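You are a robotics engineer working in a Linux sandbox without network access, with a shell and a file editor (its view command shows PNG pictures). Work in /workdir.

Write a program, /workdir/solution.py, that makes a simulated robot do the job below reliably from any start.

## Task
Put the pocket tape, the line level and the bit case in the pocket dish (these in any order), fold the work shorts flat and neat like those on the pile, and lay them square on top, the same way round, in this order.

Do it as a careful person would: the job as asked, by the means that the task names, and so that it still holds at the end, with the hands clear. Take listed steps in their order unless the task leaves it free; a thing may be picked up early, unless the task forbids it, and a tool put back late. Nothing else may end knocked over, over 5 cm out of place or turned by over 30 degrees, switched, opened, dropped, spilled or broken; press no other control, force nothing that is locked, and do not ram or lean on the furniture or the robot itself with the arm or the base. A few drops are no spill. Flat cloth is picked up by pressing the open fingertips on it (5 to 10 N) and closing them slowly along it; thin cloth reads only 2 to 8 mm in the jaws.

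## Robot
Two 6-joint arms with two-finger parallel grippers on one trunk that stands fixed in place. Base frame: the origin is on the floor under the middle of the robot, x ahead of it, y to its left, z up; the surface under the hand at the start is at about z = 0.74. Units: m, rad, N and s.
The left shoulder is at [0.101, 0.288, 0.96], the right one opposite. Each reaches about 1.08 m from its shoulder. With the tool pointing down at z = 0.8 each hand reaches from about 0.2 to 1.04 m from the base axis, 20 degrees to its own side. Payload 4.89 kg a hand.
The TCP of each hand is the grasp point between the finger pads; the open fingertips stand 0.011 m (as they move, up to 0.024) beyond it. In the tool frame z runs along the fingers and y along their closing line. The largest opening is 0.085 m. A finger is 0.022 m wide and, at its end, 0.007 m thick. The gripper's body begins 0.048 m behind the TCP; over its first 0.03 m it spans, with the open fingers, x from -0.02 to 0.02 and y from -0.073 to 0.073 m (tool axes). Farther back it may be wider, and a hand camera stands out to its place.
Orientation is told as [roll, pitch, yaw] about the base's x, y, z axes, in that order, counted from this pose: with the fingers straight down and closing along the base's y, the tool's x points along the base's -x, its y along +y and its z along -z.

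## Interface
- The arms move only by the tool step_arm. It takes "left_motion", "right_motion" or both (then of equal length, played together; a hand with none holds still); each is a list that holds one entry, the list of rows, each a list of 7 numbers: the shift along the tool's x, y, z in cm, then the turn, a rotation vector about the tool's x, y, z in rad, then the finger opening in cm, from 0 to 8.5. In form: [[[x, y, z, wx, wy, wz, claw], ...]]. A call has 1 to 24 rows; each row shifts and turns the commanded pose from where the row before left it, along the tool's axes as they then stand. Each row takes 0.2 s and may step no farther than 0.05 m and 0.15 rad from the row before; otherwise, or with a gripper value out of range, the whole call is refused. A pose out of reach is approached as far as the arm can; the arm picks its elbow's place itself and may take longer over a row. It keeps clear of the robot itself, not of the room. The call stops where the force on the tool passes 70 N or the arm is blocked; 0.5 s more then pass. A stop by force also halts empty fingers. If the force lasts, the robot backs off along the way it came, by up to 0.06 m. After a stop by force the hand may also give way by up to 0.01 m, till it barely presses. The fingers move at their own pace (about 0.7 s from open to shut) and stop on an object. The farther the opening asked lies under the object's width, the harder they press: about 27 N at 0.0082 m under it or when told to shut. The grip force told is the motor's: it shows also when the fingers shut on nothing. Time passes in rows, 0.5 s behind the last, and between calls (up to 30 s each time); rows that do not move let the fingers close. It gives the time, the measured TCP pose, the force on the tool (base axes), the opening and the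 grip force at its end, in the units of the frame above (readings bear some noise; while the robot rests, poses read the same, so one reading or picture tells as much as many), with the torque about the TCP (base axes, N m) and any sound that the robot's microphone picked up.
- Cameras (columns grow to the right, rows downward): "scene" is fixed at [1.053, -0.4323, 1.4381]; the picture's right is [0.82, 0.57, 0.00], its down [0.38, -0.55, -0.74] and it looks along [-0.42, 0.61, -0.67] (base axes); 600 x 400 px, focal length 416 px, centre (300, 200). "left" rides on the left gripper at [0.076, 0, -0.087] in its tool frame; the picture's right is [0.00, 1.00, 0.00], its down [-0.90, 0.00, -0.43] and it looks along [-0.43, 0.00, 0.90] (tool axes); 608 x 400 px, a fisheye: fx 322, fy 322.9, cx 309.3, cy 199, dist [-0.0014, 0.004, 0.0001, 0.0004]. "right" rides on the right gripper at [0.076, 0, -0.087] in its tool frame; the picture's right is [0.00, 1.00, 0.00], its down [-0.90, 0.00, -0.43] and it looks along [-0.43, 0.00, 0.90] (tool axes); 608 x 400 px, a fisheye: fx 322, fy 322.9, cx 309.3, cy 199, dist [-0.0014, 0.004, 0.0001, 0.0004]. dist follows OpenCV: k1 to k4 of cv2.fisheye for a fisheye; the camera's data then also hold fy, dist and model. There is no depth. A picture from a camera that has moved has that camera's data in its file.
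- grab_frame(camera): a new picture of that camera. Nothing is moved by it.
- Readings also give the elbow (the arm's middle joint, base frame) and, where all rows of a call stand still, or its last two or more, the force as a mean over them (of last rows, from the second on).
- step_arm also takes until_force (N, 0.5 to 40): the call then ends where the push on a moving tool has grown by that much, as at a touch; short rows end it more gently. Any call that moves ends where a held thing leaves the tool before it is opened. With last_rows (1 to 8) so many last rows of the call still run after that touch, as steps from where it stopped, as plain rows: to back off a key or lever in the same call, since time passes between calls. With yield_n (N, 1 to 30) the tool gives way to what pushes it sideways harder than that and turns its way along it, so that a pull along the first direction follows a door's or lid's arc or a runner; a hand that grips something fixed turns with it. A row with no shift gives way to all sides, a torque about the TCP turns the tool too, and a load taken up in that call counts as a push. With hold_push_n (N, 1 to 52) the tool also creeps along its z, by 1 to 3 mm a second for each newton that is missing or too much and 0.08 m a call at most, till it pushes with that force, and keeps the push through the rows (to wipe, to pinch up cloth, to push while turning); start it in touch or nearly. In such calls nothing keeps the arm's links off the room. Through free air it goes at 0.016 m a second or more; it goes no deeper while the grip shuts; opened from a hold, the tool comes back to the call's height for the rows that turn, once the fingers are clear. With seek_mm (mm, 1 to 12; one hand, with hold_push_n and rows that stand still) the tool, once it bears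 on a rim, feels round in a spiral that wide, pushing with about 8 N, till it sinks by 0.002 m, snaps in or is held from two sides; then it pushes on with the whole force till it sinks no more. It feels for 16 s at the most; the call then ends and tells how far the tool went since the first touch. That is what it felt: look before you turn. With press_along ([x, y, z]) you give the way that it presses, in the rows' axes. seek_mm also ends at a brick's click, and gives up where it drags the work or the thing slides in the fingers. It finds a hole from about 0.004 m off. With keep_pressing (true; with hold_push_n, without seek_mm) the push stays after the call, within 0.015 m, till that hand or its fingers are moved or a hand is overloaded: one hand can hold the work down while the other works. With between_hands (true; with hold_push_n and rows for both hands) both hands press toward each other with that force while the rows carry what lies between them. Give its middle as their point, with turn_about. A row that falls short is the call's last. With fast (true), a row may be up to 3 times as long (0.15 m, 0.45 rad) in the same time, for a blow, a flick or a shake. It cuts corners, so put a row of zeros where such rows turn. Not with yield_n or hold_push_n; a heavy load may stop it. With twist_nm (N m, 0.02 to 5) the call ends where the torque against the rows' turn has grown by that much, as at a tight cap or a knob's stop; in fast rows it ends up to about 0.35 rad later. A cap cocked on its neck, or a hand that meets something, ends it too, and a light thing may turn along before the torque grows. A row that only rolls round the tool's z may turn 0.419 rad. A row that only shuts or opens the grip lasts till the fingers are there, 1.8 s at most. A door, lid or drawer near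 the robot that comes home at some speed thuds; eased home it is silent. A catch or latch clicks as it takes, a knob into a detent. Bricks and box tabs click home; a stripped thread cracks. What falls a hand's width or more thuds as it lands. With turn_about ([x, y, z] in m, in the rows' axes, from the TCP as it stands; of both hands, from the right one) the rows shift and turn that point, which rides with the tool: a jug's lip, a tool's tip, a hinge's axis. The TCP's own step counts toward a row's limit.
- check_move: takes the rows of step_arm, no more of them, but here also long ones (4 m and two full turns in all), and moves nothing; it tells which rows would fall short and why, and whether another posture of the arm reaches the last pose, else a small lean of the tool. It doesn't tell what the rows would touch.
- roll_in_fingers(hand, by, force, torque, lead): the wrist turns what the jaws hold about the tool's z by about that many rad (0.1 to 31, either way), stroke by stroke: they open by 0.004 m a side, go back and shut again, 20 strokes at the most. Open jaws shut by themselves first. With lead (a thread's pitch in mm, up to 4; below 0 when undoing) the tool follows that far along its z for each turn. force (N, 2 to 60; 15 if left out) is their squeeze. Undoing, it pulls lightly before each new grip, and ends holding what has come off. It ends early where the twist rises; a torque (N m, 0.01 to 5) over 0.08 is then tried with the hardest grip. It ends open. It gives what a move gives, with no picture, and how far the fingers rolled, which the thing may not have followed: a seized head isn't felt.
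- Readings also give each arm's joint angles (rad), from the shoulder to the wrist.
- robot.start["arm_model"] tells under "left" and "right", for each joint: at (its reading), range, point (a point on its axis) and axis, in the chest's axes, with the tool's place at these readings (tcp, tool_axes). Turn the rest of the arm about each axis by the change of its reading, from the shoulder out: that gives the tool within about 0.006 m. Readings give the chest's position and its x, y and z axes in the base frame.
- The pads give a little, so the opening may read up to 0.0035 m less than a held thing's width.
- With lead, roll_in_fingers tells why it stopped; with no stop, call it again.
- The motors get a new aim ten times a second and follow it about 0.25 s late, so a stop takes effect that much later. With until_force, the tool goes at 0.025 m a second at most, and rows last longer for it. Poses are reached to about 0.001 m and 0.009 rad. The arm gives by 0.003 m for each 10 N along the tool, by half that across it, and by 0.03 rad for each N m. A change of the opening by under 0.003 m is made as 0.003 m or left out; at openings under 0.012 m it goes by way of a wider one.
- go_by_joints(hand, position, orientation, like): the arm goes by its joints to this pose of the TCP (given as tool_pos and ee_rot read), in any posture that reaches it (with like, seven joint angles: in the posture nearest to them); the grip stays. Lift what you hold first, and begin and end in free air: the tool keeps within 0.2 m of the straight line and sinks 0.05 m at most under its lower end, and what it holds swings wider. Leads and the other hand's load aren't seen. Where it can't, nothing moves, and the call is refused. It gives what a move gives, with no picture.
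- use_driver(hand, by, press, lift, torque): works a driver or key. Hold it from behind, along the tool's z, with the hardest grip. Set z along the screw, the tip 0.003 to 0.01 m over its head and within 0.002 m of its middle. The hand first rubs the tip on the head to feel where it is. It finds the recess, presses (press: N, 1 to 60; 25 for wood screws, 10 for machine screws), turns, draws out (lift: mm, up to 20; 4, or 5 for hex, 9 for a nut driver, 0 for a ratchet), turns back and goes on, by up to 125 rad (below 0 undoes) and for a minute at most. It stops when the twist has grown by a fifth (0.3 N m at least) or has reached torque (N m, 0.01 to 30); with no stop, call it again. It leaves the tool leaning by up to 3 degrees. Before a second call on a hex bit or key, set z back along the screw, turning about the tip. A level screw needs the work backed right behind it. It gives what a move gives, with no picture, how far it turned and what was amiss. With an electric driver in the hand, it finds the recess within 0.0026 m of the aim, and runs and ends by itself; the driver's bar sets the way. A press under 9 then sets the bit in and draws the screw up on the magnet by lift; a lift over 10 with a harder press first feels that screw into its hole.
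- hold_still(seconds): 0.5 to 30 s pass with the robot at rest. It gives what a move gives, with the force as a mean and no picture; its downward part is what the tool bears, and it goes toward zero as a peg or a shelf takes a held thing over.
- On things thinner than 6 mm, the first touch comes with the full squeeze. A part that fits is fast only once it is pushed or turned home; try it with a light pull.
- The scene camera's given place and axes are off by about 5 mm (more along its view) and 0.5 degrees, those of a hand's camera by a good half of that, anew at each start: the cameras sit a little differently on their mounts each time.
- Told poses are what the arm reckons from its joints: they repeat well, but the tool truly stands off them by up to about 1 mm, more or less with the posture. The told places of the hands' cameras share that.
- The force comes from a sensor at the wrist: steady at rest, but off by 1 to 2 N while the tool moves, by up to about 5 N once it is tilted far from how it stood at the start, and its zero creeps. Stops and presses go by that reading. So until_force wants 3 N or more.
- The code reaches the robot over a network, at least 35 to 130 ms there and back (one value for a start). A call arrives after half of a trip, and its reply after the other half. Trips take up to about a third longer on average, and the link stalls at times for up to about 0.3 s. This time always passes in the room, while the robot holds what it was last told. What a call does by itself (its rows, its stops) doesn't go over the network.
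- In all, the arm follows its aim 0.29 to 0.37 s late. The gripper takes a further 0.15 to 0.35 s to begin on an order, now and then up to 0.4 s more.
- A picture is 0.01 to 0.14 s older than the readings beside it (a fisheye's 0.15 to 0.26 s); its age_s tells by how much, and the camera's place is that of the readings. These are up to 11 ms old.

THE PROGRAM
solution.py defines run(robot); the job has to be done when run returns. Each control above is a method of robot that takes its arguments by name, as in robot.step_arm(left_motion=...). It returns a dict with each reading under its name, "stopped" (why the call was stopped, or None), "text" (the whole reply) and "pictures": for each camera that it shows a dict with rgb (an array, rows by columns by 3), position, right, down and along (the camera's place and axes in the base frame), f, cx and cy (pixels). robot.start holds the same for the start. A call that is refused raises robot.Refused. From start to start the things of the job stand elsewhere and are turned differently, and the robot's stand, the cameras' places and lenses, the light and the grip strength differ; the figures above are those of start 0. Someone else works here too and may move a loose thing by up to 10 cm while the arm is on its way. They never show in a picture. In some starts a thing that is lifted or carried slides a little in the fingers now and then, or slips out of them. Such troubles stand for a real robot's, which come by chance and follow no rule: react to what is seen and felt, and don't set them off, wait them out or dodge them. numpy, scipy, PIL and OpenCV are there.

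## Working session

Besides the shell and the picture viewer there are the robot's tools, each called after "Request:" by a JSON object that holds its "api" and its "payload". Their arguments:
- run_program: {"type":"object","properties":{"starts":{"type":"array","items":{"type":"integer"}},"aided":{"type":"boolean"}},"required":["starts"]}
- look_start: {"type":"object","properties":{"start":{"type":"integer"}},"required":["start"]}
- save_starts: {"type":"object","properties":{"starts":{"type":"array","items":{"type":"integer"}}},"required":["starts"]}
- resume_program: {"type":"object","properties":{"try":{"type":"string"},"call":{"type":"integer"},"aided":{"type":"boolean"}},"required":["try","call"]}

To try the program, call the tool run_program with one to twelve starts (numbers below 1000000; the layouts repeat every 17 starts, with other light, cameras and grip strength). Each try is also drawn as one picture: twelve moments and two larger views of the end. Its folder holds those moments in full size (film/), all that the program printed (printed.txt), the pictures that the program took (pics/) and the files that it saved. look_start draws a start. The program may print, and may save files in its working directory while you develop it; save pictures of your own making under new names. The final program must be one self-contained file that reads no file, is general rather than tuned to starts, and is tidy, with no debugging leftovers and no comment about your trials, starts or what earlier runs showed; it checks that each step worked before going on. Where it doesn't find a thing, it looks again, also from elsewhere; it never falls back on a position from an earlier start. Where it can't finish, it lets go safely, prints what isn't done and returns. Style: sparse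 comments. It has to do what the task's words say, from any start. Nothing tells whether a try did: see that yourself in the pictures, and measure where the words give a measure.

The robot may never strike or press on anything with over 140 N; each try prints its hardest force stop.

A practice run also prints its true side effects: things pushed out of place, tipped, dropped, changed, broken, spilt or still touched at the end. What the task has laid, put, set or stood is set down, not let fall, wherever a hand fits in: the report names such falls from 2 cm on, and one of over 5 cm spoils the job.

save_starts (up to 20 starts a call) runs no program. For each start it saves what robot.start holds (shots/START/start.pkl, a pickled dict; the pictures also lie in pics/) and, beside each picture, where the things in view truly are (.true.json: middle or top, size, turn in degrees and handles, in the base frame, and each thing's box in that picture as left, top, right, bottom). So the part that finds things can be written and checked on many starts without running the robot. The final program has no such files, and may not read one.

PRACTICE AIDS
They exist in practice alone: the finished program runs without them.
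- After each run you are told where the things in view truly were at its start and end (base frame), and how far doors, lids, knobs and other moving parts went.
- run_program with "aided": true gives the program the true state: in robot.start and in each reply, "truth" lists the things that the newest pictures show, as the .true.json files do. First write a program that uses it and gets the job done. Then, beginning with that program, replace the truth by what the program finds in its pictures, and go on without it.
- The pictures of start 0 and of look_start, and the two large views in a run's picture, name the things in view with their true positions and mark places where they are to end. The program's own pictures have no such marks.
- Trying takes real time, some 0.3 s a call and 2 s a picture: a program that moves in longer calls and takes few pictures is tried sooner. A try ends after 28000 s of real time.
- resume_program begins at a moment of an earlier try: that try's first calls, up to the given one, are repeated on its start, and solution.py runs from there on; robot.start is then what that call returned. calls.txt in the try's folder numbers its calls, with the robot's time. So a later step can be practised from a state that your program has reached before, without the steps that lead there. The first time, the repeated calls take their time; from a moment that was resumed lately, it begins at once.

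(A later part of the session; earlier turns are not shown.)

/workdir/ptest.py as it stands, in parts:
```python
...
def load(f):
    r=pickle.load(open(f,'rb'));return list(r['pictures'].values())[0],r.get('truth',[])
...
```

```bash
cd /workdir && cat lib1.py && cat exp4.py
```

```text
import numpy as np, cv2, pickle, json
from scipy.spatial.transform import Rotation as Rot
DOWN=np.diag([-1.,1.,-1.])
TABLE=0.74
BASE={'left':np.array([.06,.42]),'right':np.array([.06,-.42])}
def tool(yaw=0,lean=0,az=0):
    ax=np.array([np.sin(az),-np.cos(az),0])
    return (Rot.from_rotvec(ax*lean)*Rot.from_euler('z',yaw)).as_matrix()@DOWN
def tip(claw): return float(np.interp(claw,[0,2,4,5,6,7,8.5],[.024,.024,.0225,.021,.019,.0165,.011]))
def V(*a): return np.array(a,float)
def unit(a): return V(np.cos(a),np.sin(a))
class Rig:
    def __init__(s,robot):
        s.r=robot; s.last=robot.start; s.aim={}; s.n=0
        for h in BASE:
            op=s.last[h+'_opening']*100
            s.aim[h]=(*s.pose(h),0.0 if s.last[h+'_gripper_force']>10 else min(8.5,round(op,1)))
    def pose(s,h):
        return np.array(s.last[h+'_tool_pos']), Rot.from_euler('xyz',s.last[h+'_ee_rot']).as_matrix()@DOWN
    def log(s,tag):
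        r=s.last
        print(tag,s.n,r['time_s'],*[f"{h[0]}:z{r[h+'_tool_pos'][2]} F{r[h+'_force'][2]} op{r[h+'_opening']*1000:.1f}" for h in BASE],r['stopped'] or '')
    def play(s,paths,**opt):
        n=len(next(iter(paths.values())))
        for i in range(0,n,24):
            args={}
            for h,path in paths.items():
                p0,R0,_=s.aim[h];rows=[]
                for p,R,c in path[i:i+24]:
                    rows.append([float(v) for v in (*(R0.T@(p-p0)*100),*Rot.from_matrix(R0.T@R).as_rotvec(),c)]);p0,R0=p,R
                args[h+'_motion']=[rows]; s.aim[h]=(p0,R0,c)
            s.last=s.r.step_arm(**args,**opt); s.n+=1
            for h in paths:
                p,R=s.pose(h);p0,R0,c=s.aim[h]
                p=p-np.array(s.last[h+'_force'])*[.00015,.00015,.0003]
                if opt or np.linalg.norm(p-p0)>.003:
                    if not opt and np.linalg.norm(p-p0)>.006: print('off',h,(p-p0).round(4),[l for l in s.last['text'].splitlines() if 'short' in l][:1])
                    p0=p
                if Rot.from_matrix(R0.T@R).magnitude()>.04: R0=R
                s.aim[h]=(p0,R0,c)
            if s.last['stopped']:
                if 'until_force' not in opt: print('STOP',s.last['stopped'])
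                return False
        return True
    def trace(s,ways,step=.048):
        cur={h:s.aim[h] for h in ways};paths={h:[] for h in ways}
        for k in range(len(next(iter(ways.values())))):
            n=1;nxt={}
            for h in ways:
                w=ways[h][k]
                p,R,c=[a if b is None else b for a,b in zip(cur[h],w[:3])];p=np.array(p,float)
                rv=Rot.from_matrix(cur[h][1].T@R).as_rotvec();nxt[h]=(p,R,c,rv)
                n=max(n,np.linalg.norm(p-cur[h][0])/(w[3] if len(w)>3 else step),np.linalg.norm(rv)/.145)
            n=int(np.ceil(n-1e-6))
            for h in ways:
                p,R,c,rv=nxt[h];p0,R0,_=cur[h]
                paths[h]+=[(p0+(p-p0)*t,R0@Rot.from_rotvec(rv*t).as_matrix(),c) for t in np.arange(1,n+1)/n]
                cur[h]=(p,R,c)
        return paths
    def go(s,step=.048,**ways): return s.play(s.trace(ways,step))
    def snap(s,c,name=None):
        r=s.r.grab_frame(camera=c); s.n+=1
        if name:
            pickle.dump(r,open(name+'.pkl','wb'))
            for t in r.get('truth',[]):
                if t['name']=='work shorts': print(' ',name,'call',s.n,*[str(t[k]).replace(' ','').replace('0.','.') for k in('own_corners','neck','top_z')])
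        return r
    def pinch(s,grips,force=7,to=0,hover=.025,comp=False):
        "grips: hand -> (xy of the open jaws' middle, R, opening, z of the surface)"
        s.go(**{h:[(s.at(xy,z+hover,R,c),R,c),(s.at(xy,z-.001,R,c),R,c,.03)] for h,(xy,R,c,z) in grips.items()})
        R=next(iter(grips.values()))[1]
        steps=int(np.ceil(max(g[2]-to for g in grips.values())/.7))
        paths={}
        for h,(xy,R,c,z) in grips.items():
            p=s.aim[h][0]
            cs=[c+(to-c)*t for t in np.arange(1,steps+1)/steps]+[to]*2
            paths[h]=[(p-R[:,2]*(tip(k)-tip(c))*comp,R,k) for k in cs]
        opt={} if R[2,2]<-.999 or len(grips)>1 else {'press_along':[float(v) for v in R.T@V(0,0,-1)]}
        s.play(paths,hold_push_n=force,**opt); s.log('pinch')
    @staticmethod
    def at(xy,z,R,c):
        "TCP that puts the fingertips' lowest edge at xy, z"
        low=R[:,2]*tip(c)
        if abs(R[2,0])>.02: low=low-np.sign(R[2,0])*R[:,0]*.011*min(1,abs(R[2,0])/.15)
        return V(*xy,z)-low
def which(robot,table):
    for k,v in table.items():
        if np.allclose(robot.start['right_tool_pos'],v,atol=2e-3): return k
def truth(r,name): return [t for t in r['truth'] if t['name']==name]
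STARTS={0: [0.6207, -0.1125, 1.003], 1: [0.5535, -0.0879, 1.063], 2: [0.5427, -0.1396, 1.0581], 3: [0.5559, -0.072, 1.0467], 4: [0.5798, -0.1825, 1.0523], 5: [0.5769, -0.1675, 1.0774], 6: [0.5548, -0.0822, 1.0051], 7: [0.6248, -0.1624, 1.0106], 8: [0.5597, -0.0344, 1.0411], 9: [0.5439, -0.1354, 1.0801], 10: [0.6124, -0.1851, 0.9992], 11: [0.538, -0.1576, 1.0026], 12: [0.625, -0.1224, 1.0605], 13: [0.6671, -0.1818, 1.0077], 14: [0.5437, -0.1366, 1.0286], 15: [0.5453, -0.1312, 0.9735], 16: [0.5595, -0.0357, 1.0602], 17: [0.6215, -0.1617, 1.0034], 18: [0.6121, -0.1635, 1.0412], 19: [0.5983, -0.1123, 0.9823], 20: [0.5418, -0.1442, 1.0038], 21: [0.5376, -0.1571, 0.9756], 22: [0.6358, -0.1364, 1.0539], 23: [0.6375, -0.1701, 1.0282], 24: [0.578, -0.1495, 0.9758], 25: [0.5577, -0.0554, 1.0377], 26: [0.5817, -0.1189, 1.0232], 27: [0.5948, -0.1156, 1.0462], 28: [0.6194, -0.1395, 1.0245], 29: [0.5454, -0.1315, 0.9788], 30: [0.6386, -0.1865, 1.0571], 31: [0.5367, -0.1616, 1.0091], 32: [0.5466, -0.1238, 1.0091], 33: [0.5592, -0.0236, 1.0278], 34: [0.5543, -0.084, 1.0805], 35: [0.5459, -0.1259, 0.9832], 36: [0.5441, -0.1358, 1.0455]}
def rot2(a): return np.array([[np.cos(a),-np.sin(a)],[np.sin(a),np.cos(a)]])
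def stretch(h,p,R):
    "distance from shoulder to wrist"
    w=p-R[:,2]*.242;d=w[:2]-BASE[h];r=np.linalg.norm(d)
    pan=np.arctan2(d[1],d[0])+np.arcsin(.133/r)*(1 if h=='left' else -1)
    a,c=R[:2,2]@unit(pan),-R[2,2];n=np.hypot(a,c)
    return np.hypot(np.sqrt(r*r-.133**2)-.1*c/n,w[2]-.1*a/n-.96)
def reach(h,tipxyz,R,limit=.795):
    "TCP pose for these closed fingertips, leaning outward as far as needed"
    d=tipxyz[:2]-BASE[h];az=np.arctan2(d[1],d[0])
    for t in np.arange(0,1.2,.02):
        R2=tool(0,t,az)@DOWN@R;p=tipxyz-R2[:,2]*.024
        if stretch(h,p,R2)<limit: break
    return p,R2

def lean_for(h,tipxyz,yaw,az,least=0,limit=.805):
    for t in np.arange(least,1.0,.02):
        R=tool(yaw,t,az)
        if stretch(h,Rig.at(tipxyz[:2],tipxyz[2],R,0),R)<limit: break
    return R

def Rz(a): return Rot.from_euler('z',a).as_matrix()
def bar(c,z,th,half,loc,mop=0):
    o=[]
    for h,sg in(('left',-1),('right',1)):
        R=Rz(th)@Rot.from_euler('x',mop).as_matrix()@loc[h]
        o.append((*reach(h,V(*(c+sg*half*unit(th)),z),R,.806),0))
    return o
def trailer(g0,a0,g1,a1,arm=V(.17,.15),n=14):
    "grip points and headings of a drag from g0,a0 to g1,a1"
    d,off=np.linalg.norm(arm),np.arctan2(arm[1],arm[0])
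    w0,w1=g0+rot2(a0)@arm,g1+rot2(a1)@arm;t=(np.arange(n)+.5)/n
    hd=lambda A,t:a0+(a1-a0)*t+A*np.sin(np.pi*t)
    def miss(A):
        m=-unit(hd(A,t)+off).mean(1);return abs(np.arctan2(np.cross(V(*m,0),V(*(w1-w0),0))[2],m@(w1-w0))),m
    A=min(np.arange(-1.2,1.2,.005),key=lambda A:miss(A)[0]);L=np.linalg.norm(w1-w0)/np.linalg.norm(miss(A)[1])
    W=w0-np.cumsum(unit(hd(A,t)+off).T,0)*L/n;a=hd(A,t+.5/n)
    return [(w-rot2(k)@arm,k) for w,k in zip(W,a)]
def run(robot):
    b=Rig(robot); sid=which(robot,STARTS)
    comp,second,zl,iron,grip,zc={1:(1,7,.88,1,'keep',.80),10:(0,7,.88,0,'keep',.85),26:(1,6,.82,1,'keep',.82),6:(0,7,.95,1,'straddle',.82),8:(1,8,.88,0,'top',.82),7:(1,6,.88,1,'scoop',.82)}[sid]
    print(sid,comp,second,zl,iron,grip,zc)
    rho,c2,f2=-1.3,7,10
    def run_bar(ws,step): b.go(left=[w[0] for w in ws],right=[w[1] for w in ws],step=step)
    yc=truth(robot.start,'work shorts')[0]['neck'][1]
    uL,uR=.04,.45 if yc<-.1 else .44
    xL,xR=V(.62+uL,yc),V(.62+uR,yc)
    Rr=lean_for('right',V(*xR,.744),0,0,limit=.808);R=tool()
    b.go(left=[(b.at(xL,.92,R,8.5),R,8.5)],right=[(V(.78,-.67,1.1),tool(0,.1,np.pi),8.5)])
    t=max(truth(b.snap('right','pile'),'folded shorts'),key=lambda t:t['centre'][2])
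    P,psi=V(*t['centre'][:2]),np.radians(t['yaw']+90)
    b.go(left=[(b.at(xL,.82,R,8.5),R,8.5)],right=[(V(.88,yc-.25,.9),Rr,6)])
    b.pinch({'left':(xL,R,8.5,.744)},6,to=2,comp=comp)
    b.go(left=[(V(*xL,.785),R,2)]+[(None,None,second)]*2)
    vL=.0425+(second-2)/200
    b.pinch({'left':(xL,R,second,.744)},8,hover=.015,comp=comp)
    R=tool(0,.6,-np.pi/2)
    b.go(left=[(V(*xL,.77)-R[:,2]*.024,R,0)],right=[(V(.95,yc-.12,.84),Rr,6)])
    b.pinch({'right':(xR,Rr,6,.744)},8,comp=comp);vR=.03
    half=(uR-uL)/2
    loc={'left':R,'right':Rr}
    c0=(xL+xR)/2;n=unit(rho+np.pi/2)
    end=V(.865,yc+.05);st=end-n*.40
    ws=[bar(c0+V(-.04,0),.83,0,half,loc)]
    loc['right']=tool(0,.3)
    ws+=[bar(c0+V(-.08,0),.93,-.25,half,loc),bar(c0+V(-.14,0),1.04,-.6,half,loc)]
    loc['left']=tool();c0=c0+V(-.14,0)
    ws+=[bar(c0+(st-c0)*t,1.06,-.6+(rho+.6)*t,half,loc) for t in(.33,.66,1)]
    run_bar(ws,.04);b.snap('right','hang')
    run_bar([bar(st+n*s,z,rho,half,loc) for s,z in((0,zl),(.1,zl),(.27,.80),(.37,.757),(.4,.757))],.04);b.log('laid');b.snap('right','held')
    def let_go(hands,n,c=3,iron=0):
        w={}
        for h in hands:
            p,R,_=b.aim[h];t=p+R[:,2]*.024
            w[h]=[(None,None,c/2),(None,None,c)]+[(*reach(h,t+V(*n*a,z),R,.81),c,.025) for a,z in(((.01,.003),(.03,.015)),((.03,.002),(.07,.006)))[iron]]+[(*reach(h,t+V(*n*(.03,.07)[iron],.06),R,.81),c)]
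        return w
    w=let_go(BASE,n,3,iron)
    b.go(left=w['left']+[(V(.72,.2,.95),tool(-1.2),8.5)],right=w['right']+[(V(.76,yc-.04,1.1),tool(0,.1,np.pi),8.5)])
    b.snap('right','half')
    a=rho-np.arctan2(vL-vR,uR-uL);eu,ev=unit(a),unit(a-np.pi/2)
    o=end+unit(rho)*half-eu*uR-ev*vR
    gL,gR=o+eu*.2+ev*.035,o+eu*.2+ev*.255
    th0=a-np.pi/2;half=.11
    Rl=lean_for('left',V(*gL,.748),th0,th0+np.pi);Rr=tool(th0+np.pi,.5,th0+np.pi)
    b.go(left=[(V(.72,.15,.92),tool(-2),c2),(b.at(gL,.82,Rl,c2),Rl,c2)],right=[(V(.55,-.3,.9),Rr,c2),(b.at(gR,.82,Rr,c2),Rr,c2)])
    b.pinch({'left':(gL,Rl,c2,.748)},f2,comp=comp);b.pinch({'right':(gR,Rr,c2,.748)},f2,comp=comp)
    loc={'left':tool(0,0),'right':tool(np.pi,.5,np.pi)}
    a0=.8;c0=(gL+gR)/2;th1=a0-np.pi/2;g0=V(.87,yc-.22)
    end=g0-half*unit(th1);n=-unit(a0);st=end-n*.27;mid=V(.76,yc+.03)
    ws=[bar(c0,.81,th0,half,loc),bar(mid,.92,th0+.4,half,loc),bar(mid,1.02,th0+.9,half,loc)]
    loc={'left':tool(0,.2),'right':tool(np.pi,0,np.pi)}
    ws+=[bar(mid+(st-mid)*t,1.03,th0+.9+(th1-th0-.9)*t,half,loc) for t in(.33,.66,1)]
    run_bar(ws,.04)
    run_bar([bar(st+n*.27*t,1.03-.265*min(1,t/.87),th1,half,loc) for t in np.linspace(0,1,7)[1:]],.035);b.log('laid2')
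    w=let_go(['left'] if grip=='keep' else BASE,n)
    watch=(V(.66,yc-.02,1.08),tool(-.9,.3,-.9),8.5)
    w['left']+=[(V(.66,.0,.95),tool(-.6),8.5),(V(.68,yc+.1,1.08),tool(-.6,.1,-.6),8.5)]
    if 'right' in w: w['right']+=[(V(*g0,.88),tool(.8),7),(None,tool(th1),7)]
    b.go(**w);b.snap('left','folded')
    inset=.037;lean=0
    if grip!='keep':
        inset,c,lean={'straddle':(.022,7,0),'top':(.045,5,0),'scoop':(.012,6,.6)}[grip]
        g0=g0+unit(a0)*(inset-.037);R=tool(th1,lean,a0)
        if lean:
            g=g0-unit(a0)*.04
            b.go(right=[(V(*g,.84),R,c),(V(*g,.782),R,c,.03),(V(*g0,.782)-V(*unit(a0)*.012,0),R,c,.02)]+[(None,None,k) for k in(4.5,3,1.5,0,0,0,0)]);b.log('scoop')
        else: b.pinch({'right':(g0,R,c,.757)},8,hover=.05,comp=comp)
    g1=P+rot2(psi)@V(-.139+inset,.1585-.245)
    way=trailer(g0,a0,g1,psi)
    def held(g,a,z): return (*reach('right',V(*g,z),tool(min(a+np.pi/2,2.5) if grip=='keep' else a-np.pi/2,lean,a)),0)
    ws=[held(g,a,zc if i<len(way)-2 else (zc+.795)/2 if i<len(way)-1 else .793) for i,(g,a) in enumerate(way)]
    b.go(right=[held(g0,a0,zc-.02)]+ws[:5],step=.035);print('  plan',*way[4]);b.snap('right','d1')
    b.go(right=ws[5:10],left=[watch]*5,step=.035);print('  plan',*way[9]);b.snap('left','d2')
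    b.go(right=ws[10:],step=.035);b.log('placed');b.snap('left','d3')
    w=let_go(['right'],-unit(psi))
    b.go(right=w['right']+[(V(P[0],P[1],1.1),tool(0,.1,np.pi),8.5)],left=[(V(.6,.1,1.05),tool(),8.5)]*6)
    b.snap('right','placed');print('pile',P,round(psi,3),'waist',(P+rot2(psi)@V(.139,-.039)).round(3),(P+rot2(psi)@V(.139,.158)).round(3))
```

```bash
cd /workdir && cat dry.py kin.py geo.py show.py cmp.py ptest.py fit.py
```

```text
import sys,pickle,json,runpy,os
from kin import *
class Fake:
    class Refused(Exception): pass
    def __init__(s,sid):
        s.start=pickle.load(open(f'/workdir/shots/{sid}/start.pkl','rb'));s.sid=sid
        s.start['truth']=json.load(open(f'/workdir/shots/{sid}/pics/000_right.true.json'))['things']
        p=f'/workdir/runs/004_start{sid%17}/pile.pkl'
        if not os.path.exists(p): p='/workdir/runs/004_start2/pile.pkl'
        s.start['truth']+=[t for t in pickle.load(open(p,'rb'))['truth'] if t['name']=='folded shorts']
        if sid%17 in(1,9,10): s.start['truth']=[t for t in s.start['truth'] if t['name']!='folded shorts']+[{'name':'folded shorts','centre':{1:[.755,-.673,.764]}.get(sid,[.82,-.69,.764]),'yaw':-91}]
        s.st=dict(s.start);s.n=0;s.t=0;s.dry=True
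        s.q={h:np.array(s.start[h+'_joint angles'])[IDX] for h in('left','right')}
        s.P={h:(np.array(s.start[h+'_tool_pos']),Rot.from_euler('xyz',s.start[h+'_ee_rot']).as_matrix()@R0) for h in s.q}
    def step_arm(s,left_motion=None,right_motion=None,**o):
        s.n+=1;ms={h:m[0] for h,m in(('left',left_motion),('right',right_motion)) if m}
        n=len(next(iter(ms.values())));assert n<=24 and all(len(m)==n for m in ms.values())
        cl=(9,);bad={};low=9
        for i in range(n):
            for h,m in ms.items():
                r=np.array(m[i]);k=3 if o.get('fast') else 1
                assert np.linalg.norm(r[:3])<=5*k and np.linalg.norm(r[3:6])<=(.15*k if np.linalg.norm(r[3:5])>1e-6 else .419) and 0<=r[6]<=8.5,(s.n,i,r)
                p,R=s.P[h];p=p+R@r[:3]/100;R=R@Rot.from_rotvec(r[3:6]).as_matrix();s.P[h]=(p,R)
                s.q[h],e=ik(h,p,R,s.q[h])
                if e>1e-3: bad[h]=max(bad.get(h,(0,)),(round(float(e),3),i,p.round(2).tolist(),s.q[h].round(2).tolist()))
                for l in ([.076,0,-.087],[0,.06,-.05],[0,-.06,-.05]):
                    w=p+R@l
                    if w[0]>.55: low=min(low,w[2]-.74)
                s.st.update({h+'_tool_pos':p.round(4).tolist(),h+'_ee_rot':Rot.from_matrix(R@R0).as_euler('xyz').tolist(),h+'_opening':max(.0044,r[6]/100),h+'_gripper_force':30 if r[6]==0 else 0})
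            cl=min(cl,(*clear(s.q['left'],s.q['right']),i))
        s.t+=n*.2+.6;s.st['time_s']=round(s.t,1)
        if bad or cl[0]<.04 or low<.03: print(f'!! call {s.n}',bad,'clear',[float(v) for v in cl],'low',round(low,3))
        return dict(s.st)
    def grab_frame(s,camera): s.n+=1;return {'truth':s.start['truth'],'pictures':s.start['pictures']}
if __name__=='__main__':
    f=os.path.abspath('solution.py');os.makedirs('/tmp/dry',exist_ok=True);os.chdir('/tmp/dry')
    import io,contextlib
    for sid in sys.argv[1:]:
        r=Fake(int(sid));o=io.StringIO()
        try:
            with contextlib.redirect_stdout(o): runpy.run_path(f)['run'](r)
        finally: print('==',sid,round(r.t),'s',r.n,'calls',*['\n  '+l for l in o.getvalue().splitlines() if l.startswith('!!')])
import numpy as np,pickle
from scipy.spatial.transform import Rotation as Rot
from scipy.optimize import least_squares
R0=np.diag([-1.,1.,-1.])
M=pickle.load(open('/workdir/shots/0/start.pkl','rb'))['arm_model']
IDX=[0,1,3,4,5,6]
def fk(h,q,all=False):
    m=M[h];R=np.eye(3);t=np.zeros(3);pts=[]
    for k,i in enumerate(IDX):
        a=np.array(m['axis'][i]);p=np.array(m['point'][i])
        pts.append(R@p+t+[0,0,.96])
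        Ri=Rot.from_rotvec(a/np.linalg.norm(a)*(q[k]-m['at'][i])).as_matrix()
        t=R@(p-Ri@p)+t;R=R@Ri
    P=R@np.array(m['tcp'])+t+[0,0,.96];Rt=R@np.array(m['tool_axes']).T
    return (P,Rt,pts) if all else (P,Rt)
def ik(h,p,R,q0=None):
    m=M[h]
    if q0 is None:q0=np.array(m['at'])[IDX]
    lo,hi=np.array(m['range'])[IDX].T
    def f(q):
        P,Rt=fk(h,q);return np.r_[P-p,0.3*Rot.from_matrix(Rt@R.T).as_rotvec()]
    r=least_squares(f,q0,bounds=(lo,hi));return r.x,np.linalg.norm(r.fun)
if __name__=='__main__':
    for h,b in(('left',np.array([.06,.42])),('right',np.array([.06,-.42]))):
      for tilt in (0,15,30,45,60,75):
        az=-0.4 if h=='left' else 0.3
        best=0
        for r in np.arange(.85,1.15,.005):
            R=Rot.from_euler('z',az).as_matrix()@Rot.from_euler('y',-np.radians(tilt)).as_matrix()@R0
            q,e=ik(h,np.r_[b+r*np.array([np.cos(az),np.sin(az)]),.76],R)
            if e<1e-3:best=r
            else:break
        print(h,tilt,round(best,3))
def tool(yaw=0,lean=0,az=0):
    ax=np.array([np.sin(az),-np.cos(az),0])
    return (Rot.from_rotvec(ax*lean)*Rot.from_euler('z',yaw)).as_matrix()@R0
def caps(h,q):
    P,Rt,p=fk(h,q,True)
    sh=p[1];ax=sh-p[0];ax/=np.linalg.norm(ax)
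    el=p[2];w1=p[3];w2=p[4];wc=P-Rt[:,2]*0.242
    cam=P+Rt@np.array([.076,0,-.087])
    return [(sh,el+ax*.131,.06),(el+ax*.131,el,.06),(el,w1,.045),(w1,w2,.045),(w2,wc,.045),(wc,P-Rt[:,2]*.06,.045),(P-Rt[:,2]*.06,P,.025),(cam,cam,.03)]
def clear(ql,qr):
    t=np.linspace(0,1,12)[:,None];best=(9,)
    for i,(a,b,r) in enumerate(caps('left',ql)):
        for j,(c,d,s) in enumerate(caps('right',qr)):
            D=np.linalg.norm((a+(b-a)*t)[:,None]-(c+(d-c)*t)[None],axis=-1).min()-r-s
            best=min(best,(round(D,3),i,j))
    return best
import numpy as np,cv2
def project(c,P):
    d=np.asarray(P,float)-c['position']
    x,y,z=d@c['right'],d@c['down'],d@c['along']
    if c.get('model')=='fisheye':
        r=np.hypot(x,y)+1e-12;t=np.arctan2(r,z);k=c['dist']
        s=t*(1+k[0]*t**2+k[1]*t**4+k[2]*t**6+k[3]*t**8)/r
        return np.stack([c['cx']+c['f']*s*x,c['cy']+c['fy']*s*y],-1)
    z=np.maximum(z,1e-3)
    return np.stack([c['cx']+c['f']*x/z,c['cy']+c['f']*y/z],-1)
def ortho(c,x0,x1,y0,y1,z,res=0.002,grid=True):
    "view as the robot sees it from above: x up, y to the left"
    xs=np.arange(x1,x0,-res);ys=np.arange(y1,y0,-res)
    X,Y=np.meshgrid(xs,ys,indexing='ij')
    uv=project(c,np.stack([X,Y,np.full_like(X,z)],-1)).astype(np.float32)
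    im=cv2.remap(np.ascontiguousarray(c['rgb'][:,:,::-1]),uv[...,0],uv[...,1],cv2.INTER_LINEAR)
    if grid:
        for x in np.arange(np.ceil(x0*10)/10,x1,.1):
            r=int(round((x1-x)/res));cv2.putText(im,f'{x:.1f}',(0,r),0,.35,(255,0,0),1)
            for y in np.arange(np.ceil(y0*10)/10,y1,.1):
                cv2.drawMarker(im,(int(round((y1-y)/res)),r),(255,0,0),cv2.MARKER_CROSS,5,1)
        for y in np.arange(np.ceil(y0*10)/10,y1,.1):
            cv2.putText(im,f'{y:.1f}',(int(round((y1-y)/res))-10,im.shape[0]-3),0,.35,(255,0,0),1)
    return im
import pickle,cv2,numpy as np,sys,glob,re,os
run=sys.argv[1]
if not os.path.isdir(run): run=sorted(glob.glob(f'runs/{run}*'))[-1] if run!='last' else sorted(glob.glob('runs/*'))[-1]
sc=float(sys.argv[2]) if len(sys.argv)>2 else 0.75
fs=sorted(glob.glob(run+'/pics/*.png'))
fs=[f for f in fs if not os.path.basename(f).startswith('000')]
if len(sys.argv)>3: fs=eval('[fs[i] for i in '+sys.argv[3]+']') if sys.argv[3][0] in '[r' else eval('fs['+sys.argv[3]+']')
ims=[]
for f in fs:
    im=cv2.imread(f)[:,:600]; im=cv2.resize(im,None,fx=sc,fy=sc,interpolation=cv2.INTER_AREA if sc<1 else cv2.INTER_CUBIC)
    cv2.putText(im,os.path.basename(f)[:-4],(3,14),0,0.5,(0,255,255),1); ims.append(im)
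nc=min(len(ims),max(1,int(1500/(600*sc)+.3)))
while len(ims)%nc: ims.append(ims[0]*0)
cv2.imwrite('v/a.png',np.vstack([np.hstack(ims[i:i+nc]) for i in range(0,len(ims),nc)]))
print(run,len(fs))
import pickle,cv2,numpy as np,sys,glob,os
from geo import *
run,names=sys.argv[1],sys.argv[2].split(',')
box=eval(sys.argv[3]) if len(sys.argv)>3 else (.45,1.1,-.6,.2)
res=float(sys.argv[4]) if len(sys.argv)>4 else .002
z=float(sys.argv[5]) if len(sys.argv)>5 else .748
ims=[]
for n in names:
  for d in sorted(glob.glob(f'runs/{run}*')):
    f=f'{d}/{n}.pkl'
    if not os.path.exists(f): continue
    c=list(pickle.load(open(f,'rb'))['pictures'].values())[0]
    im=ortho(c,*box,z,res); cv2.putText(im,d[5:]+' '+n,(25,12),0,.45,(0,0,255),1); ims.append(im)
nc=min(len(ims),max(1,1650//ims[0].shape[1]))
while len(ims)%nc: ims.append(ims[0]*0)
cv2.imwrite('v/a.png',np.vstack([np.hstack(ims[i:i+nc]) for i in range(0,len(ims),nc)]))
import pickle,json,glob,time,sys
exec(open('src/1_head.py').read()+open('src/2_sight.py').read())
def load(f):
    r=pickle.load(open(f,'rb'));return list(r['pictures'].values())[0],r.get('truth',[])
def tr(T,n):
    L=[t for t in T if t['name']==n];return max(L,key=lambda t:t['centre'][2]) if L else None
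def err(p,xy,a,per): return f"{(p.xy[0]-xy[0])*1e3:5.1f} {(p.xy[1]-xy[1])*1e3:5.1f} {np.degrees(wrap(p.angle-a,per)):5.1f} s{p.score:.2f}"
if __name__=='__main__':
  for f in sorted(glob.glob('runs/004*/items.pkl')):
    c,T=load(f);t0=time.time();s=Sight(c);o=[]
    for n,it in ITEMS.items():
        t=tr(T,n);o.append(err(s.find(it.shape,vec(.82,.3),.28),t['centre'],np.radians(t['yaw']),it.shape.period))
    t=tr(T,'pocket dish');o.append(err(s.find(DISH,vec(.82,.3),.28),t['centre'],np.radians(t['yaw']+90),np.pi))
    print(f[9:15],*o,round(time.time()-t0,1),sep=' | ')
  for f in sorted(glob.glob('runs/004*/shorts.pkl')):
    c,T=load(f);t0=time.time();t=tr(T,'work shorts')
    print(f,err(Sight(c).find(OPEN,vec(.7,-.15),.25,0,.6),(.62,t['neck'][1]),0,6.283),round(time.time()-t0,1))
  for f in sorted(glob.glob('runs/00[49]*/pile.pkl')):
    c,T=load(f);t0=time.time();t=tr(T,'folded shorts')
    print(f,err(Sight(c).find(PILE,vec(.8,-.67),.25),t['centre'],np.radians(t['yaw']+90),6.283),round(time.time()-t0,1))
  for f in sorted(glob.glob('runs/00[89]*/half.pkl')):
    c,T=load(f);t=tr(T,'work shorts');p=Sight(c).find(HALF,vec(.82,.1),.12,-1.35,.4)
    print(f,p.xy.round(3),round(p.angle,3),round(p.score,2),p.local(np.array(t['own_corners']+[t['neck']])[:,:2]).round(3).tolist())
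  for f in sorted(glob.glob('runs/008*/folded.pkl')):
    c,T=load(f);t=tr(T,'work shorts');p=Sight(c).find(FOLDED,vec(.8,-.2),.12,.7,.4)
    print(f,p.xy.round(3),round(p.angle,3),round(p.score,2),p.local(np.array(t['own_corners']+[t['neck']])[:,:2]).round(3).tolist())
exec(open('lib1.py').read())
import re,glob
from scipy.optimize import least_squares
def pts(f):
    t=truth(pickle.load(open(f,'rb')),'work shorts')[0];return np.array(t['own_corners']+[t['neck']])[:,:2]
D={}
for sid,yc,ins in((1,-.14,.037),(10,-.19,.037),(26,-.19,.037),(6,-.14,.022),(8,-.09,.045)):
    d=f'runs/009_start{sid}/'
    t=max(truth(pickle.load(open(d+'pile.pkl','rb')),'folded shorts'),key=lambda t:t['centre'][2]);P,psi=V(*t['centre'][:2]),np.radians(t['yaw']+90)
    g0=V(.87,yc-.22)+unit(.8)*(ins-.037);g1=P+rot2(psi)@V(-.139+ins,.1585-.245);way=[g0]+[g for g,a in trailer(g0,.8,g1,psi)]
    X=[pts(d+n+'.pkl') for n in('folded','d1','d2','d3','placed')]
    G=[way[0],way[5],way[10],way[14],way[14]]
    A=X[0]-X[0].mean(0);th=[]
    for x,g in zip(X,G):
        B=x-x.mean(0);a=np.arctan2((A[:,0]*B[:,1]-A[:,1]*B[:,0]).sum(),(A*B).sum())+.8;th.append(a)
        print(sid,round(a,3),((x-g)@rot2(a)).round(3).tolist())
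    D[sid]=(way,th)
def sim(way,arm,a):
    out=[a];d,off=np.hypot(*arm),np.arctan2(arm[1],arm[0]);w=way[0]+rot2(a)@arm
    for p,q in zip(way,way[1:]):
        for t in np.linspace(0,1,11)[1:]:
            g=p+(q-p)*t;w=g+(w-g)/np.linalg.norm(w-g)*d
        out.append(np.arctan2(*(w-g)[::-1])-off)
    return np.array(out)
for sid,(way,th) in D.items():
    r=least_squares(lambda x:sim(way,x,.8)[[5,10,14]]-th[1:4],[.15,.15]);print(sid,r.x.round(3),np.hypot(*r.x).round(3),np.degrees(np.arctan2(r.x[1],r.x[0])).round(1),np.degrees(r.fun).round(1))
```

```bash
cd /workdir && python3 cmp.py 009 folded,placed "(.6,1.12,-.9,-.0)" .0025 .77 && python3 fit.py | tail -32
```

```text
1 0.8 [[0.16, -0.06], [0.102, -0.043], [0.249, 0.048], [0.256, 0.058], [0.246, 0.242]]
1 0.891 [[0.157, -0.064], [0.1, -0.041], [0.243, 0.044], [0.251, 0.054], [0.24, 0.237]]
1 0.298 [[0.163, -0.053], [0.107, -0.029], [0.245, 0.05], [0.253, 0.061], [0.244, 0.244]]
1 -0.351 [[0.169, -0.054], [0.142, -0.033], [0.249, 0.035], [0.258, 0.049], [0.256, 0.23]]
1 -0.352 [[0.167, -0.053], [0.14, -0.034], [0.249, 0.036], [0.257, 0.049], [0.254, 0.23]]
10 0.8 [[0.147, -0.07], [0.122, -0.07], [0.24, 0.035], [0.228, 0.04], [0.243, 0.228]]
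10 1.119 [[0.12, -0.092], [0.093, -0.09], [0.22, 0.018], [0.207, 0.023], [0.217, 0.211]]
10 0.446 [[0.135, -0.084], [0.106, -0.081], [0.228, 0.024], [0.217, 0.03], [0.23, 0.216]]
10 -0.314 [[0.168, -0.069], [0.15, -0.047], [0.25, 0.026], [0.24, 0.035], [0.255, 0.22]]
10 -0.317 [[0.167, -0.069], [0.149, -0.047], [0.251, 0.027], [0.24, 0.035], [0.254, 0.221]]
26 0.8 [[0.163, -0.058], [0.031, -0.0], [0.239, 0.041], [0.247, 0.038], [0.258, 0.215]]
26 0.877 [[0.154, -0.064], [0.026, -0.001], [0.231, 0.035], [0.237, 0.033], [0.246, 0.209]]
26 0.294 [[0.16, -0.057], [0.067, 0.017], [0.237, 0.039], [0.243, 0.039], [0.25, 0.215]]
26 -0.204 [[0.166, -0.073], [0.132, -0.048], [0.257, -0.006], [0.254, -0.001], [0.292, 0.174]]
26 -0.204 [[0.165, -0.074], [0.133, -0.049], [0.257, -0.007], [0.253, -0.001], [0.292, 0.173]]
6 0.8 [[0.15, -0.073], [0.098, -0.06], [0.26, 0.043], [0.265, 0.056], [0.258, 0.238]]
6 0.958 [[0.125, -0.077], [0.068, -0.046], [0.222, 0.033], [0.234, 0.054], [0.219, 0.226]]
6 0.447 [[0.138, -0.064], [0.082, -0.031], [0.221, 0.038], [0.233, 0.059], [0.226, 0.232]]
6 -0.081 [[0.146, -0.072], [0.138, -0.058], [0.239, 0.02], [0.251, 0.04], [0.259, 0.212]]
6 -0.084 [[0.146, -0.072], [0.137, -0.056], [0.239, 0.021], [0.25, 0.041], [0.258, 0.213]]
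8 0.8 [[0.162, -0.041], [0.12, -0.067], [0.243, 0.053], [0.24, 0.059], [0.24, 0.247]]
8 0.929 [[0.188, -0.034], [0.148, -0.059], [0.22, 0.015], [0.221, 0.025], [0.243, 0.206]]
8 0.511 [[0.198, -0.024], [0.166, -0.044], [0.221, 0.016], [0.222, 0.027], [0.25, 0.207]]
8 0.023 [[0.209, -0.025], [0.181, -0.037], [0.229, 0.01], [0.224, 0.023], [0.259, 0.2]]
8 0.026 [[0.208, -0.025], [0.18, -0.038], [0.229, 0.009], [0.223, 0.023], [0.258, 0.201]]
1 [0.101 0.144] 0.175 55.0 [-2.   3.7 -2. ]
10 [0.087 0.182] 0.201 64.5 [-3.9  6.3 -3. ]
26 [0.099 0.225] 0.246 66.4 [-4.3  5.9 -2.6]
6 [0.121 0.165] 0.205 53.8 [-2.9  4.5 -2.2]
8 [0.111 0.109] 0.156 44.5 [-1.1  2.2 -1.3]
```

View /workdir/v/a.png

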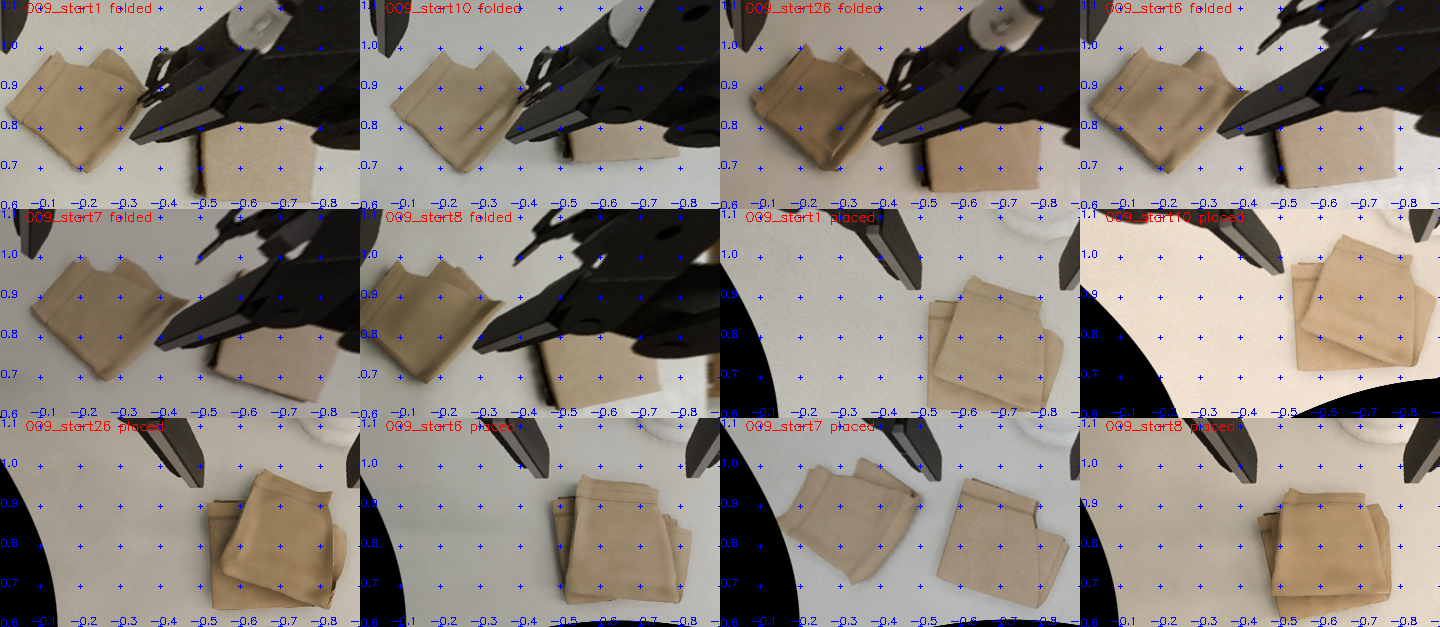

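```bash
cd /workdir && python3 - <<'E'
import pickle,json,glob
r=pickle.load(open('runs/004_start2/items.pkl','rb'))
for t in r['truth']: print(t)
r=pickle.load(open('runs/009_start6/placed.pkl','rb'))
for t in r['truth']: print(t)
s=pickle.load(open('shots/0/start.pkl','rb'));print([k for k in s]);print({k:v for k,v in s['pictures']['left'].items() if k!='rgb'})
E
python3 cmp.py 004 items "(.58,1.08,.08,.52)" .0016 .755; ls runs; cat runs/009_start6/calls.txt | cut -c1-160 | head -50
```

```text
{'name': 'pocket tape', 'centre': [0.727, 0.221, 0.752], 'size': [0.053, 0.048, 0.024], 'yaw': -175.0, 'tilt': 0, 'foot_top_z': [0.74, 0.764]}
{'name': 'dish', 'top': [0.964, 0.249, 0.744], 'size': [0.114, 0.164], 'yaw': -121.0}
{'name': 'line level', 'centre': [0.748, 0.31, 0.749], 'size': [0.075, 0.016, 0.018], 'yaw': -113.0, 'tilt': 0, 'foot_top_z': [0.74, 0.758]}
{'name': 'bit case', 'centre': [0.657, 0.338, 0.749], 'size': [0.052, 0.03, 0.018], 'yaw': -178.0, 'tilt': 0, 'foot_top_z': [0.74, 0.758]}
{'name': 'work shorts', 'centre': [0.858, -0.19, 0.743], 'corners': [[1.099, 0.005, 0.751], [0.62, 0.127, 0.747], [0.62, -0.507, 0.746], [1.1, -0.388, 0.747]], 'top_z': 0.758, 'own_corners': [[0.62, 0.127, 0.747], [0.62, -0.507, 0.746], [1.1, -0.388, 0.747], [1.099, 0.005, 0.751]], 'lies_open': 1.0, 'neck': [1.1, -0.19, 0.742]}
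{'name': 'pocket dish', 'centre': [0.964, 0.249, 0.755], 'size': [0.12, 0.17, 0.03], 'yaw': -121.0, 'tilt': 0, 'foot_top_z': [0.74, 0.77]}
{'name': 'pocket tape', 'centre': [0.858, 0.43, 0.752], 'size': [0.053, 0.048, 0.024], 'yaw': -127.0, 'tilt': 0, 'foot_top_z': [0.74, 0.764]}
{'name': 'dish', 'top': [0.901, 0.25, 0.744], 'size': [0.114, 0.164], 'yaw': -83.0}
{'name': 'line level', 'centre': [0.747, 0.335, 0.749], 'size': [0.075, 0.016, 0.018], 'yaw': 70.0, 'tilt': 0, 'foot_top_z': [0.74, 0.758]}
{'name': 'bit case', 'centre': [0.624, 0.287, 0.749], 'size': [0.052, 0.03, 0.018], 'yaw': 172.0, 'tilt': 0, 'foot_top_z': [0.74, 0.758]}
{'name': 'work shorts', 'centre': [0.79, -0.662, 0.78], 'corners': [[0.693, -0.518, 0.785], [0.659, -0.798, 0.783], [0.832, -0.834, 0.761], [0.968, -0.56, 0.785]], 'top_z': 0.807, 'own_corners': [[0.832, -0.834, 0.761], [0.825, -0.818, 0.751], [0.933, -0.749, 0.772], [0.946, -0.73, 0.757]], 'lies_open': 0.31, 'neck': [0.968, -0.56, 0.785]}
{'name': 'folded shorts', 'centre': [0.798, -0.65, 0.764], 'size': [0.317, 0.278, 0.016], 'yaw': -83.0, 'tilt': 0, 'foot_top_z': [0.756, 0.772]}
{'name': 'folded shorts', 'centre': [0.805, -0.655, 0.748], 'size': [0.317, 0.278, 0.016], 'yaw': -85.0, 'tilt': 0, 'foot_top_z': [0.74, 0.756]}
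['stopped', 'text', 'time_s', 'left_tool_pos', 'left_ee_rot', 'left_force', 'left_wrist_torque', 'left_opening', 'left_gripper_force', 'left_joint angles', 'left_elbow', 'right_tool_pos', 'right_ee_rot', 'right_force', 'right_wrist_torque', 'right_opening', 'right_gripper_force', 'right_joint angles', 'right_elbow', 'chest position', 'chest axes', 'pictures', 'arm_model']
{'position': array([0.4668, 0.4289, 1.142 ]), 'right': array([ 1.e-04,  1.e+00, -2.e-03]), 'down': array([9.027e-01, 8.000e-04, 4.304e-01]), 'along': array([ 0.4304, -0.0019, -0.9027]), 'f': 322.0, 'cx': 309.3, 'cy': 199.0, 'fy': 322.9, 'dist': array([-0.0014,  0.004 ,  0.0001,  0.0004]), 'model': 'fisheye', 'age_s': 0.207}
002_start1
003_start1
004_start0
004_start2
004_start3
004_start4
004_start5
004_start6
004_start7
004_start8
006_start1
006_start10
006_start26
006_start6
006_start7
006_start8
007_start1
007_start10
007_start26
007_start6
007_start7
007_start8
008_start1
008_start10
008_start26
008_start6
008_start7
008_start8
009_start1
009_start10
009_start26
009_start6
009_start7
009_start8
1 3.8 s step_arm
2 3.8 s grab_frame
3 6.1 s step_arm
4 7.5 s step_arm
5 10.9 s step_arm
6 12.8 s step_arm
7 14.9 s step_arm
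8 20.6 s step_arm
9 23.4 s step_arm
10 25.1 s step_arm
11 35.0 s step_arm
12 41.4 s step_arm
13 41.5 s grab_frame
14 45.4 s step_arm
15 45.5 s grab_frame
16 50.6 s step_arm
17 50.6 s grab_frame
18 55.3 s step_arm
19 57.3 s step_arm
20 63.4 s step_arm
21 64.5 s step_arm
22 71.0 s step_arm
23 76.5 s step_arm
24 79.8 s step_arm
25 85.9 s step_arm
26 87.4 s step_arm
27 87.4 s grab_frame
28 89.0 s step_arm
29 93.9 s step_arm
30 96.3 s step_arm
31 96.3 s grab_frame
32 99.2 s step_arm
33 99.3 s grab_frame
34 101.6 s step_arm
35 101.6 s grab_frame
36 107.2 s step_arm
37 107.2 s grab_frame
```

View /workdir/v/a.png

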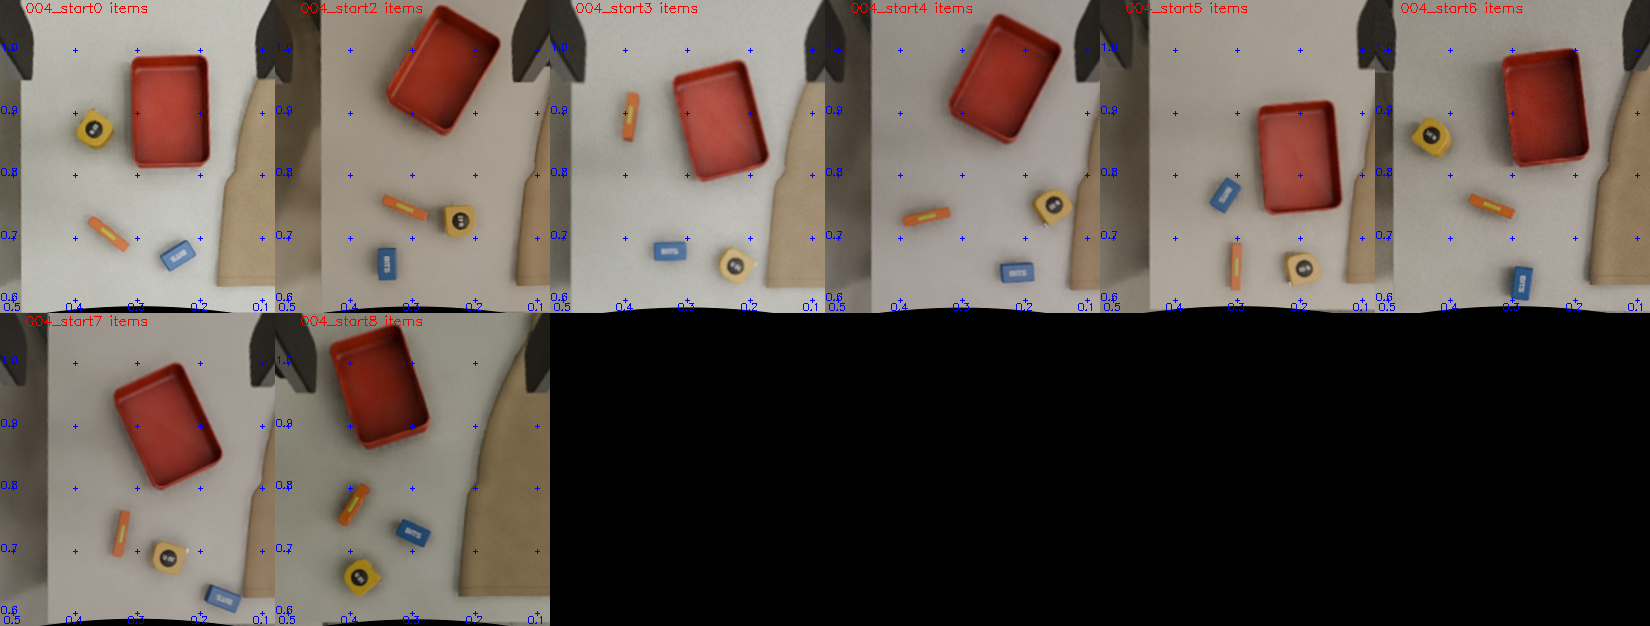

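```bash
cd /workdir && python3 ptest.py | sed -n 1,20p && python3 - <<'E'
import pickle,cv2,numpy as np
ims=[]
for s in (0,1,2,3,4,5):
    st=pickle.load(open(f'shots/{s}/start.pkl','rb'))
    ims.append(st['pictures']['right' if s%2 else 'left']['rgb'][:,:,::-1])
cv2.imwrite('v/a.png',cv2.resize(np.vstack([np.hstack(ims[:3]),np.hstack(ims[3:])]),None,fx=.85,fy=.85))
E
```

```text
start0 |  -0.4  -4.2   0.5 s1.00 |   0.4  -5.5   0.3 s1.00 |   0.2  -5.3   0.3 s1.00 |   1.0  -4.0  -1.0 s1.00 | 0.4
start2 |   0.7   6.0  -1.3 s1.00 |   0.0   2.8   0.4 s1.00 |   0.8   3.2   0.6 s1.00 |   0.1   3.8   0.2 s1.00 | 0.4
start3 |  -0.9  -2.7   1.4 s1.00 |  -3.9  -5.0  -0.6 s1.00 |  -2.7  -4.7   1.2 s1.00 |  -3.1  -3.4   0.4 s1.00 | 0.4
start4 |  -4.0  -1.2   0.5 s1.00 |  -4.8   1.8  -0.2 s1.00 |  -5.2   0.5  -0.8 s1.00 |  -2.7   0.9  -0.1 s1.00 | 0.4
start5 |   5.7  -3.1   1.2 s1.00 |   5.0  -2.6   0.3 s1.00 |   5.3  -2.8  -0.7 s1.00 |   5.8  -3.0   0.0 s1.00 | 0.3
start6 |   3.7  -0.1  -1.3 s0.93 |   3.5  -0.9   0.0 s1.00 |   2.7  -1.2   0.2 s1.00 |   3.9  -0.5  -0.2 s1.00 | 0.3
start7 |   4.2   2.1   2.2 s1.00 |   3.3   0.6  -0.3 s1.00 |   2.9   1.0   0.1 s1.00 |   2.6   0.4  -0.0 s1.00 | 0.3
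start8 |   6.6  -3.9  -1.4 s1.00 |   2.4  -4.0  -0.4 s1.00 |   3.2  -2.7   0.4 s1.00 |  -0.2  -2.7  -0.1 s1.00 | 0.4
runs/004_start0/shorts.pkl   0.0   2.5   0.0 s1.00 0.3
runs/004_start2/shorts.pkl  -1.1   1.8   0.6 s1.00 0.3
runs/004_start3/shorts.pkl  -4.0  -1.6  -0.0 s1.00 0.3
runs/004_start4/shorts.pkl  -4.0  -1.7  -0.0 s0.99 0.3
runs/004_start5/shorts.pkl  -4.0   2.5  -0.0 s1.00 0.3
runs/004_start6/shorts.pkl   4.0  -0.6   0.0 s0.99 0.3
runs/004_start7/shorts.pkl   3.5   3.8  -0.1 s0.99 0.3
runs/004_start8/shorts.pkl   0.0   1.1   0.0 s1.00 0.2
runs/004_start0/pile.pkl   0.3  -1.9  -0.9 s1.00 0.1
runs/004_start2/pile.pkl  -0.3   3.8   0.7 s1.00 0.1
runs/004_start3/pile.pkl  -3.0  -1.6  -0.1 s1.00 0.1
runs/004_start4/pile.pkl  -3.4  -1.1   0.3 s0.99 0.1
```

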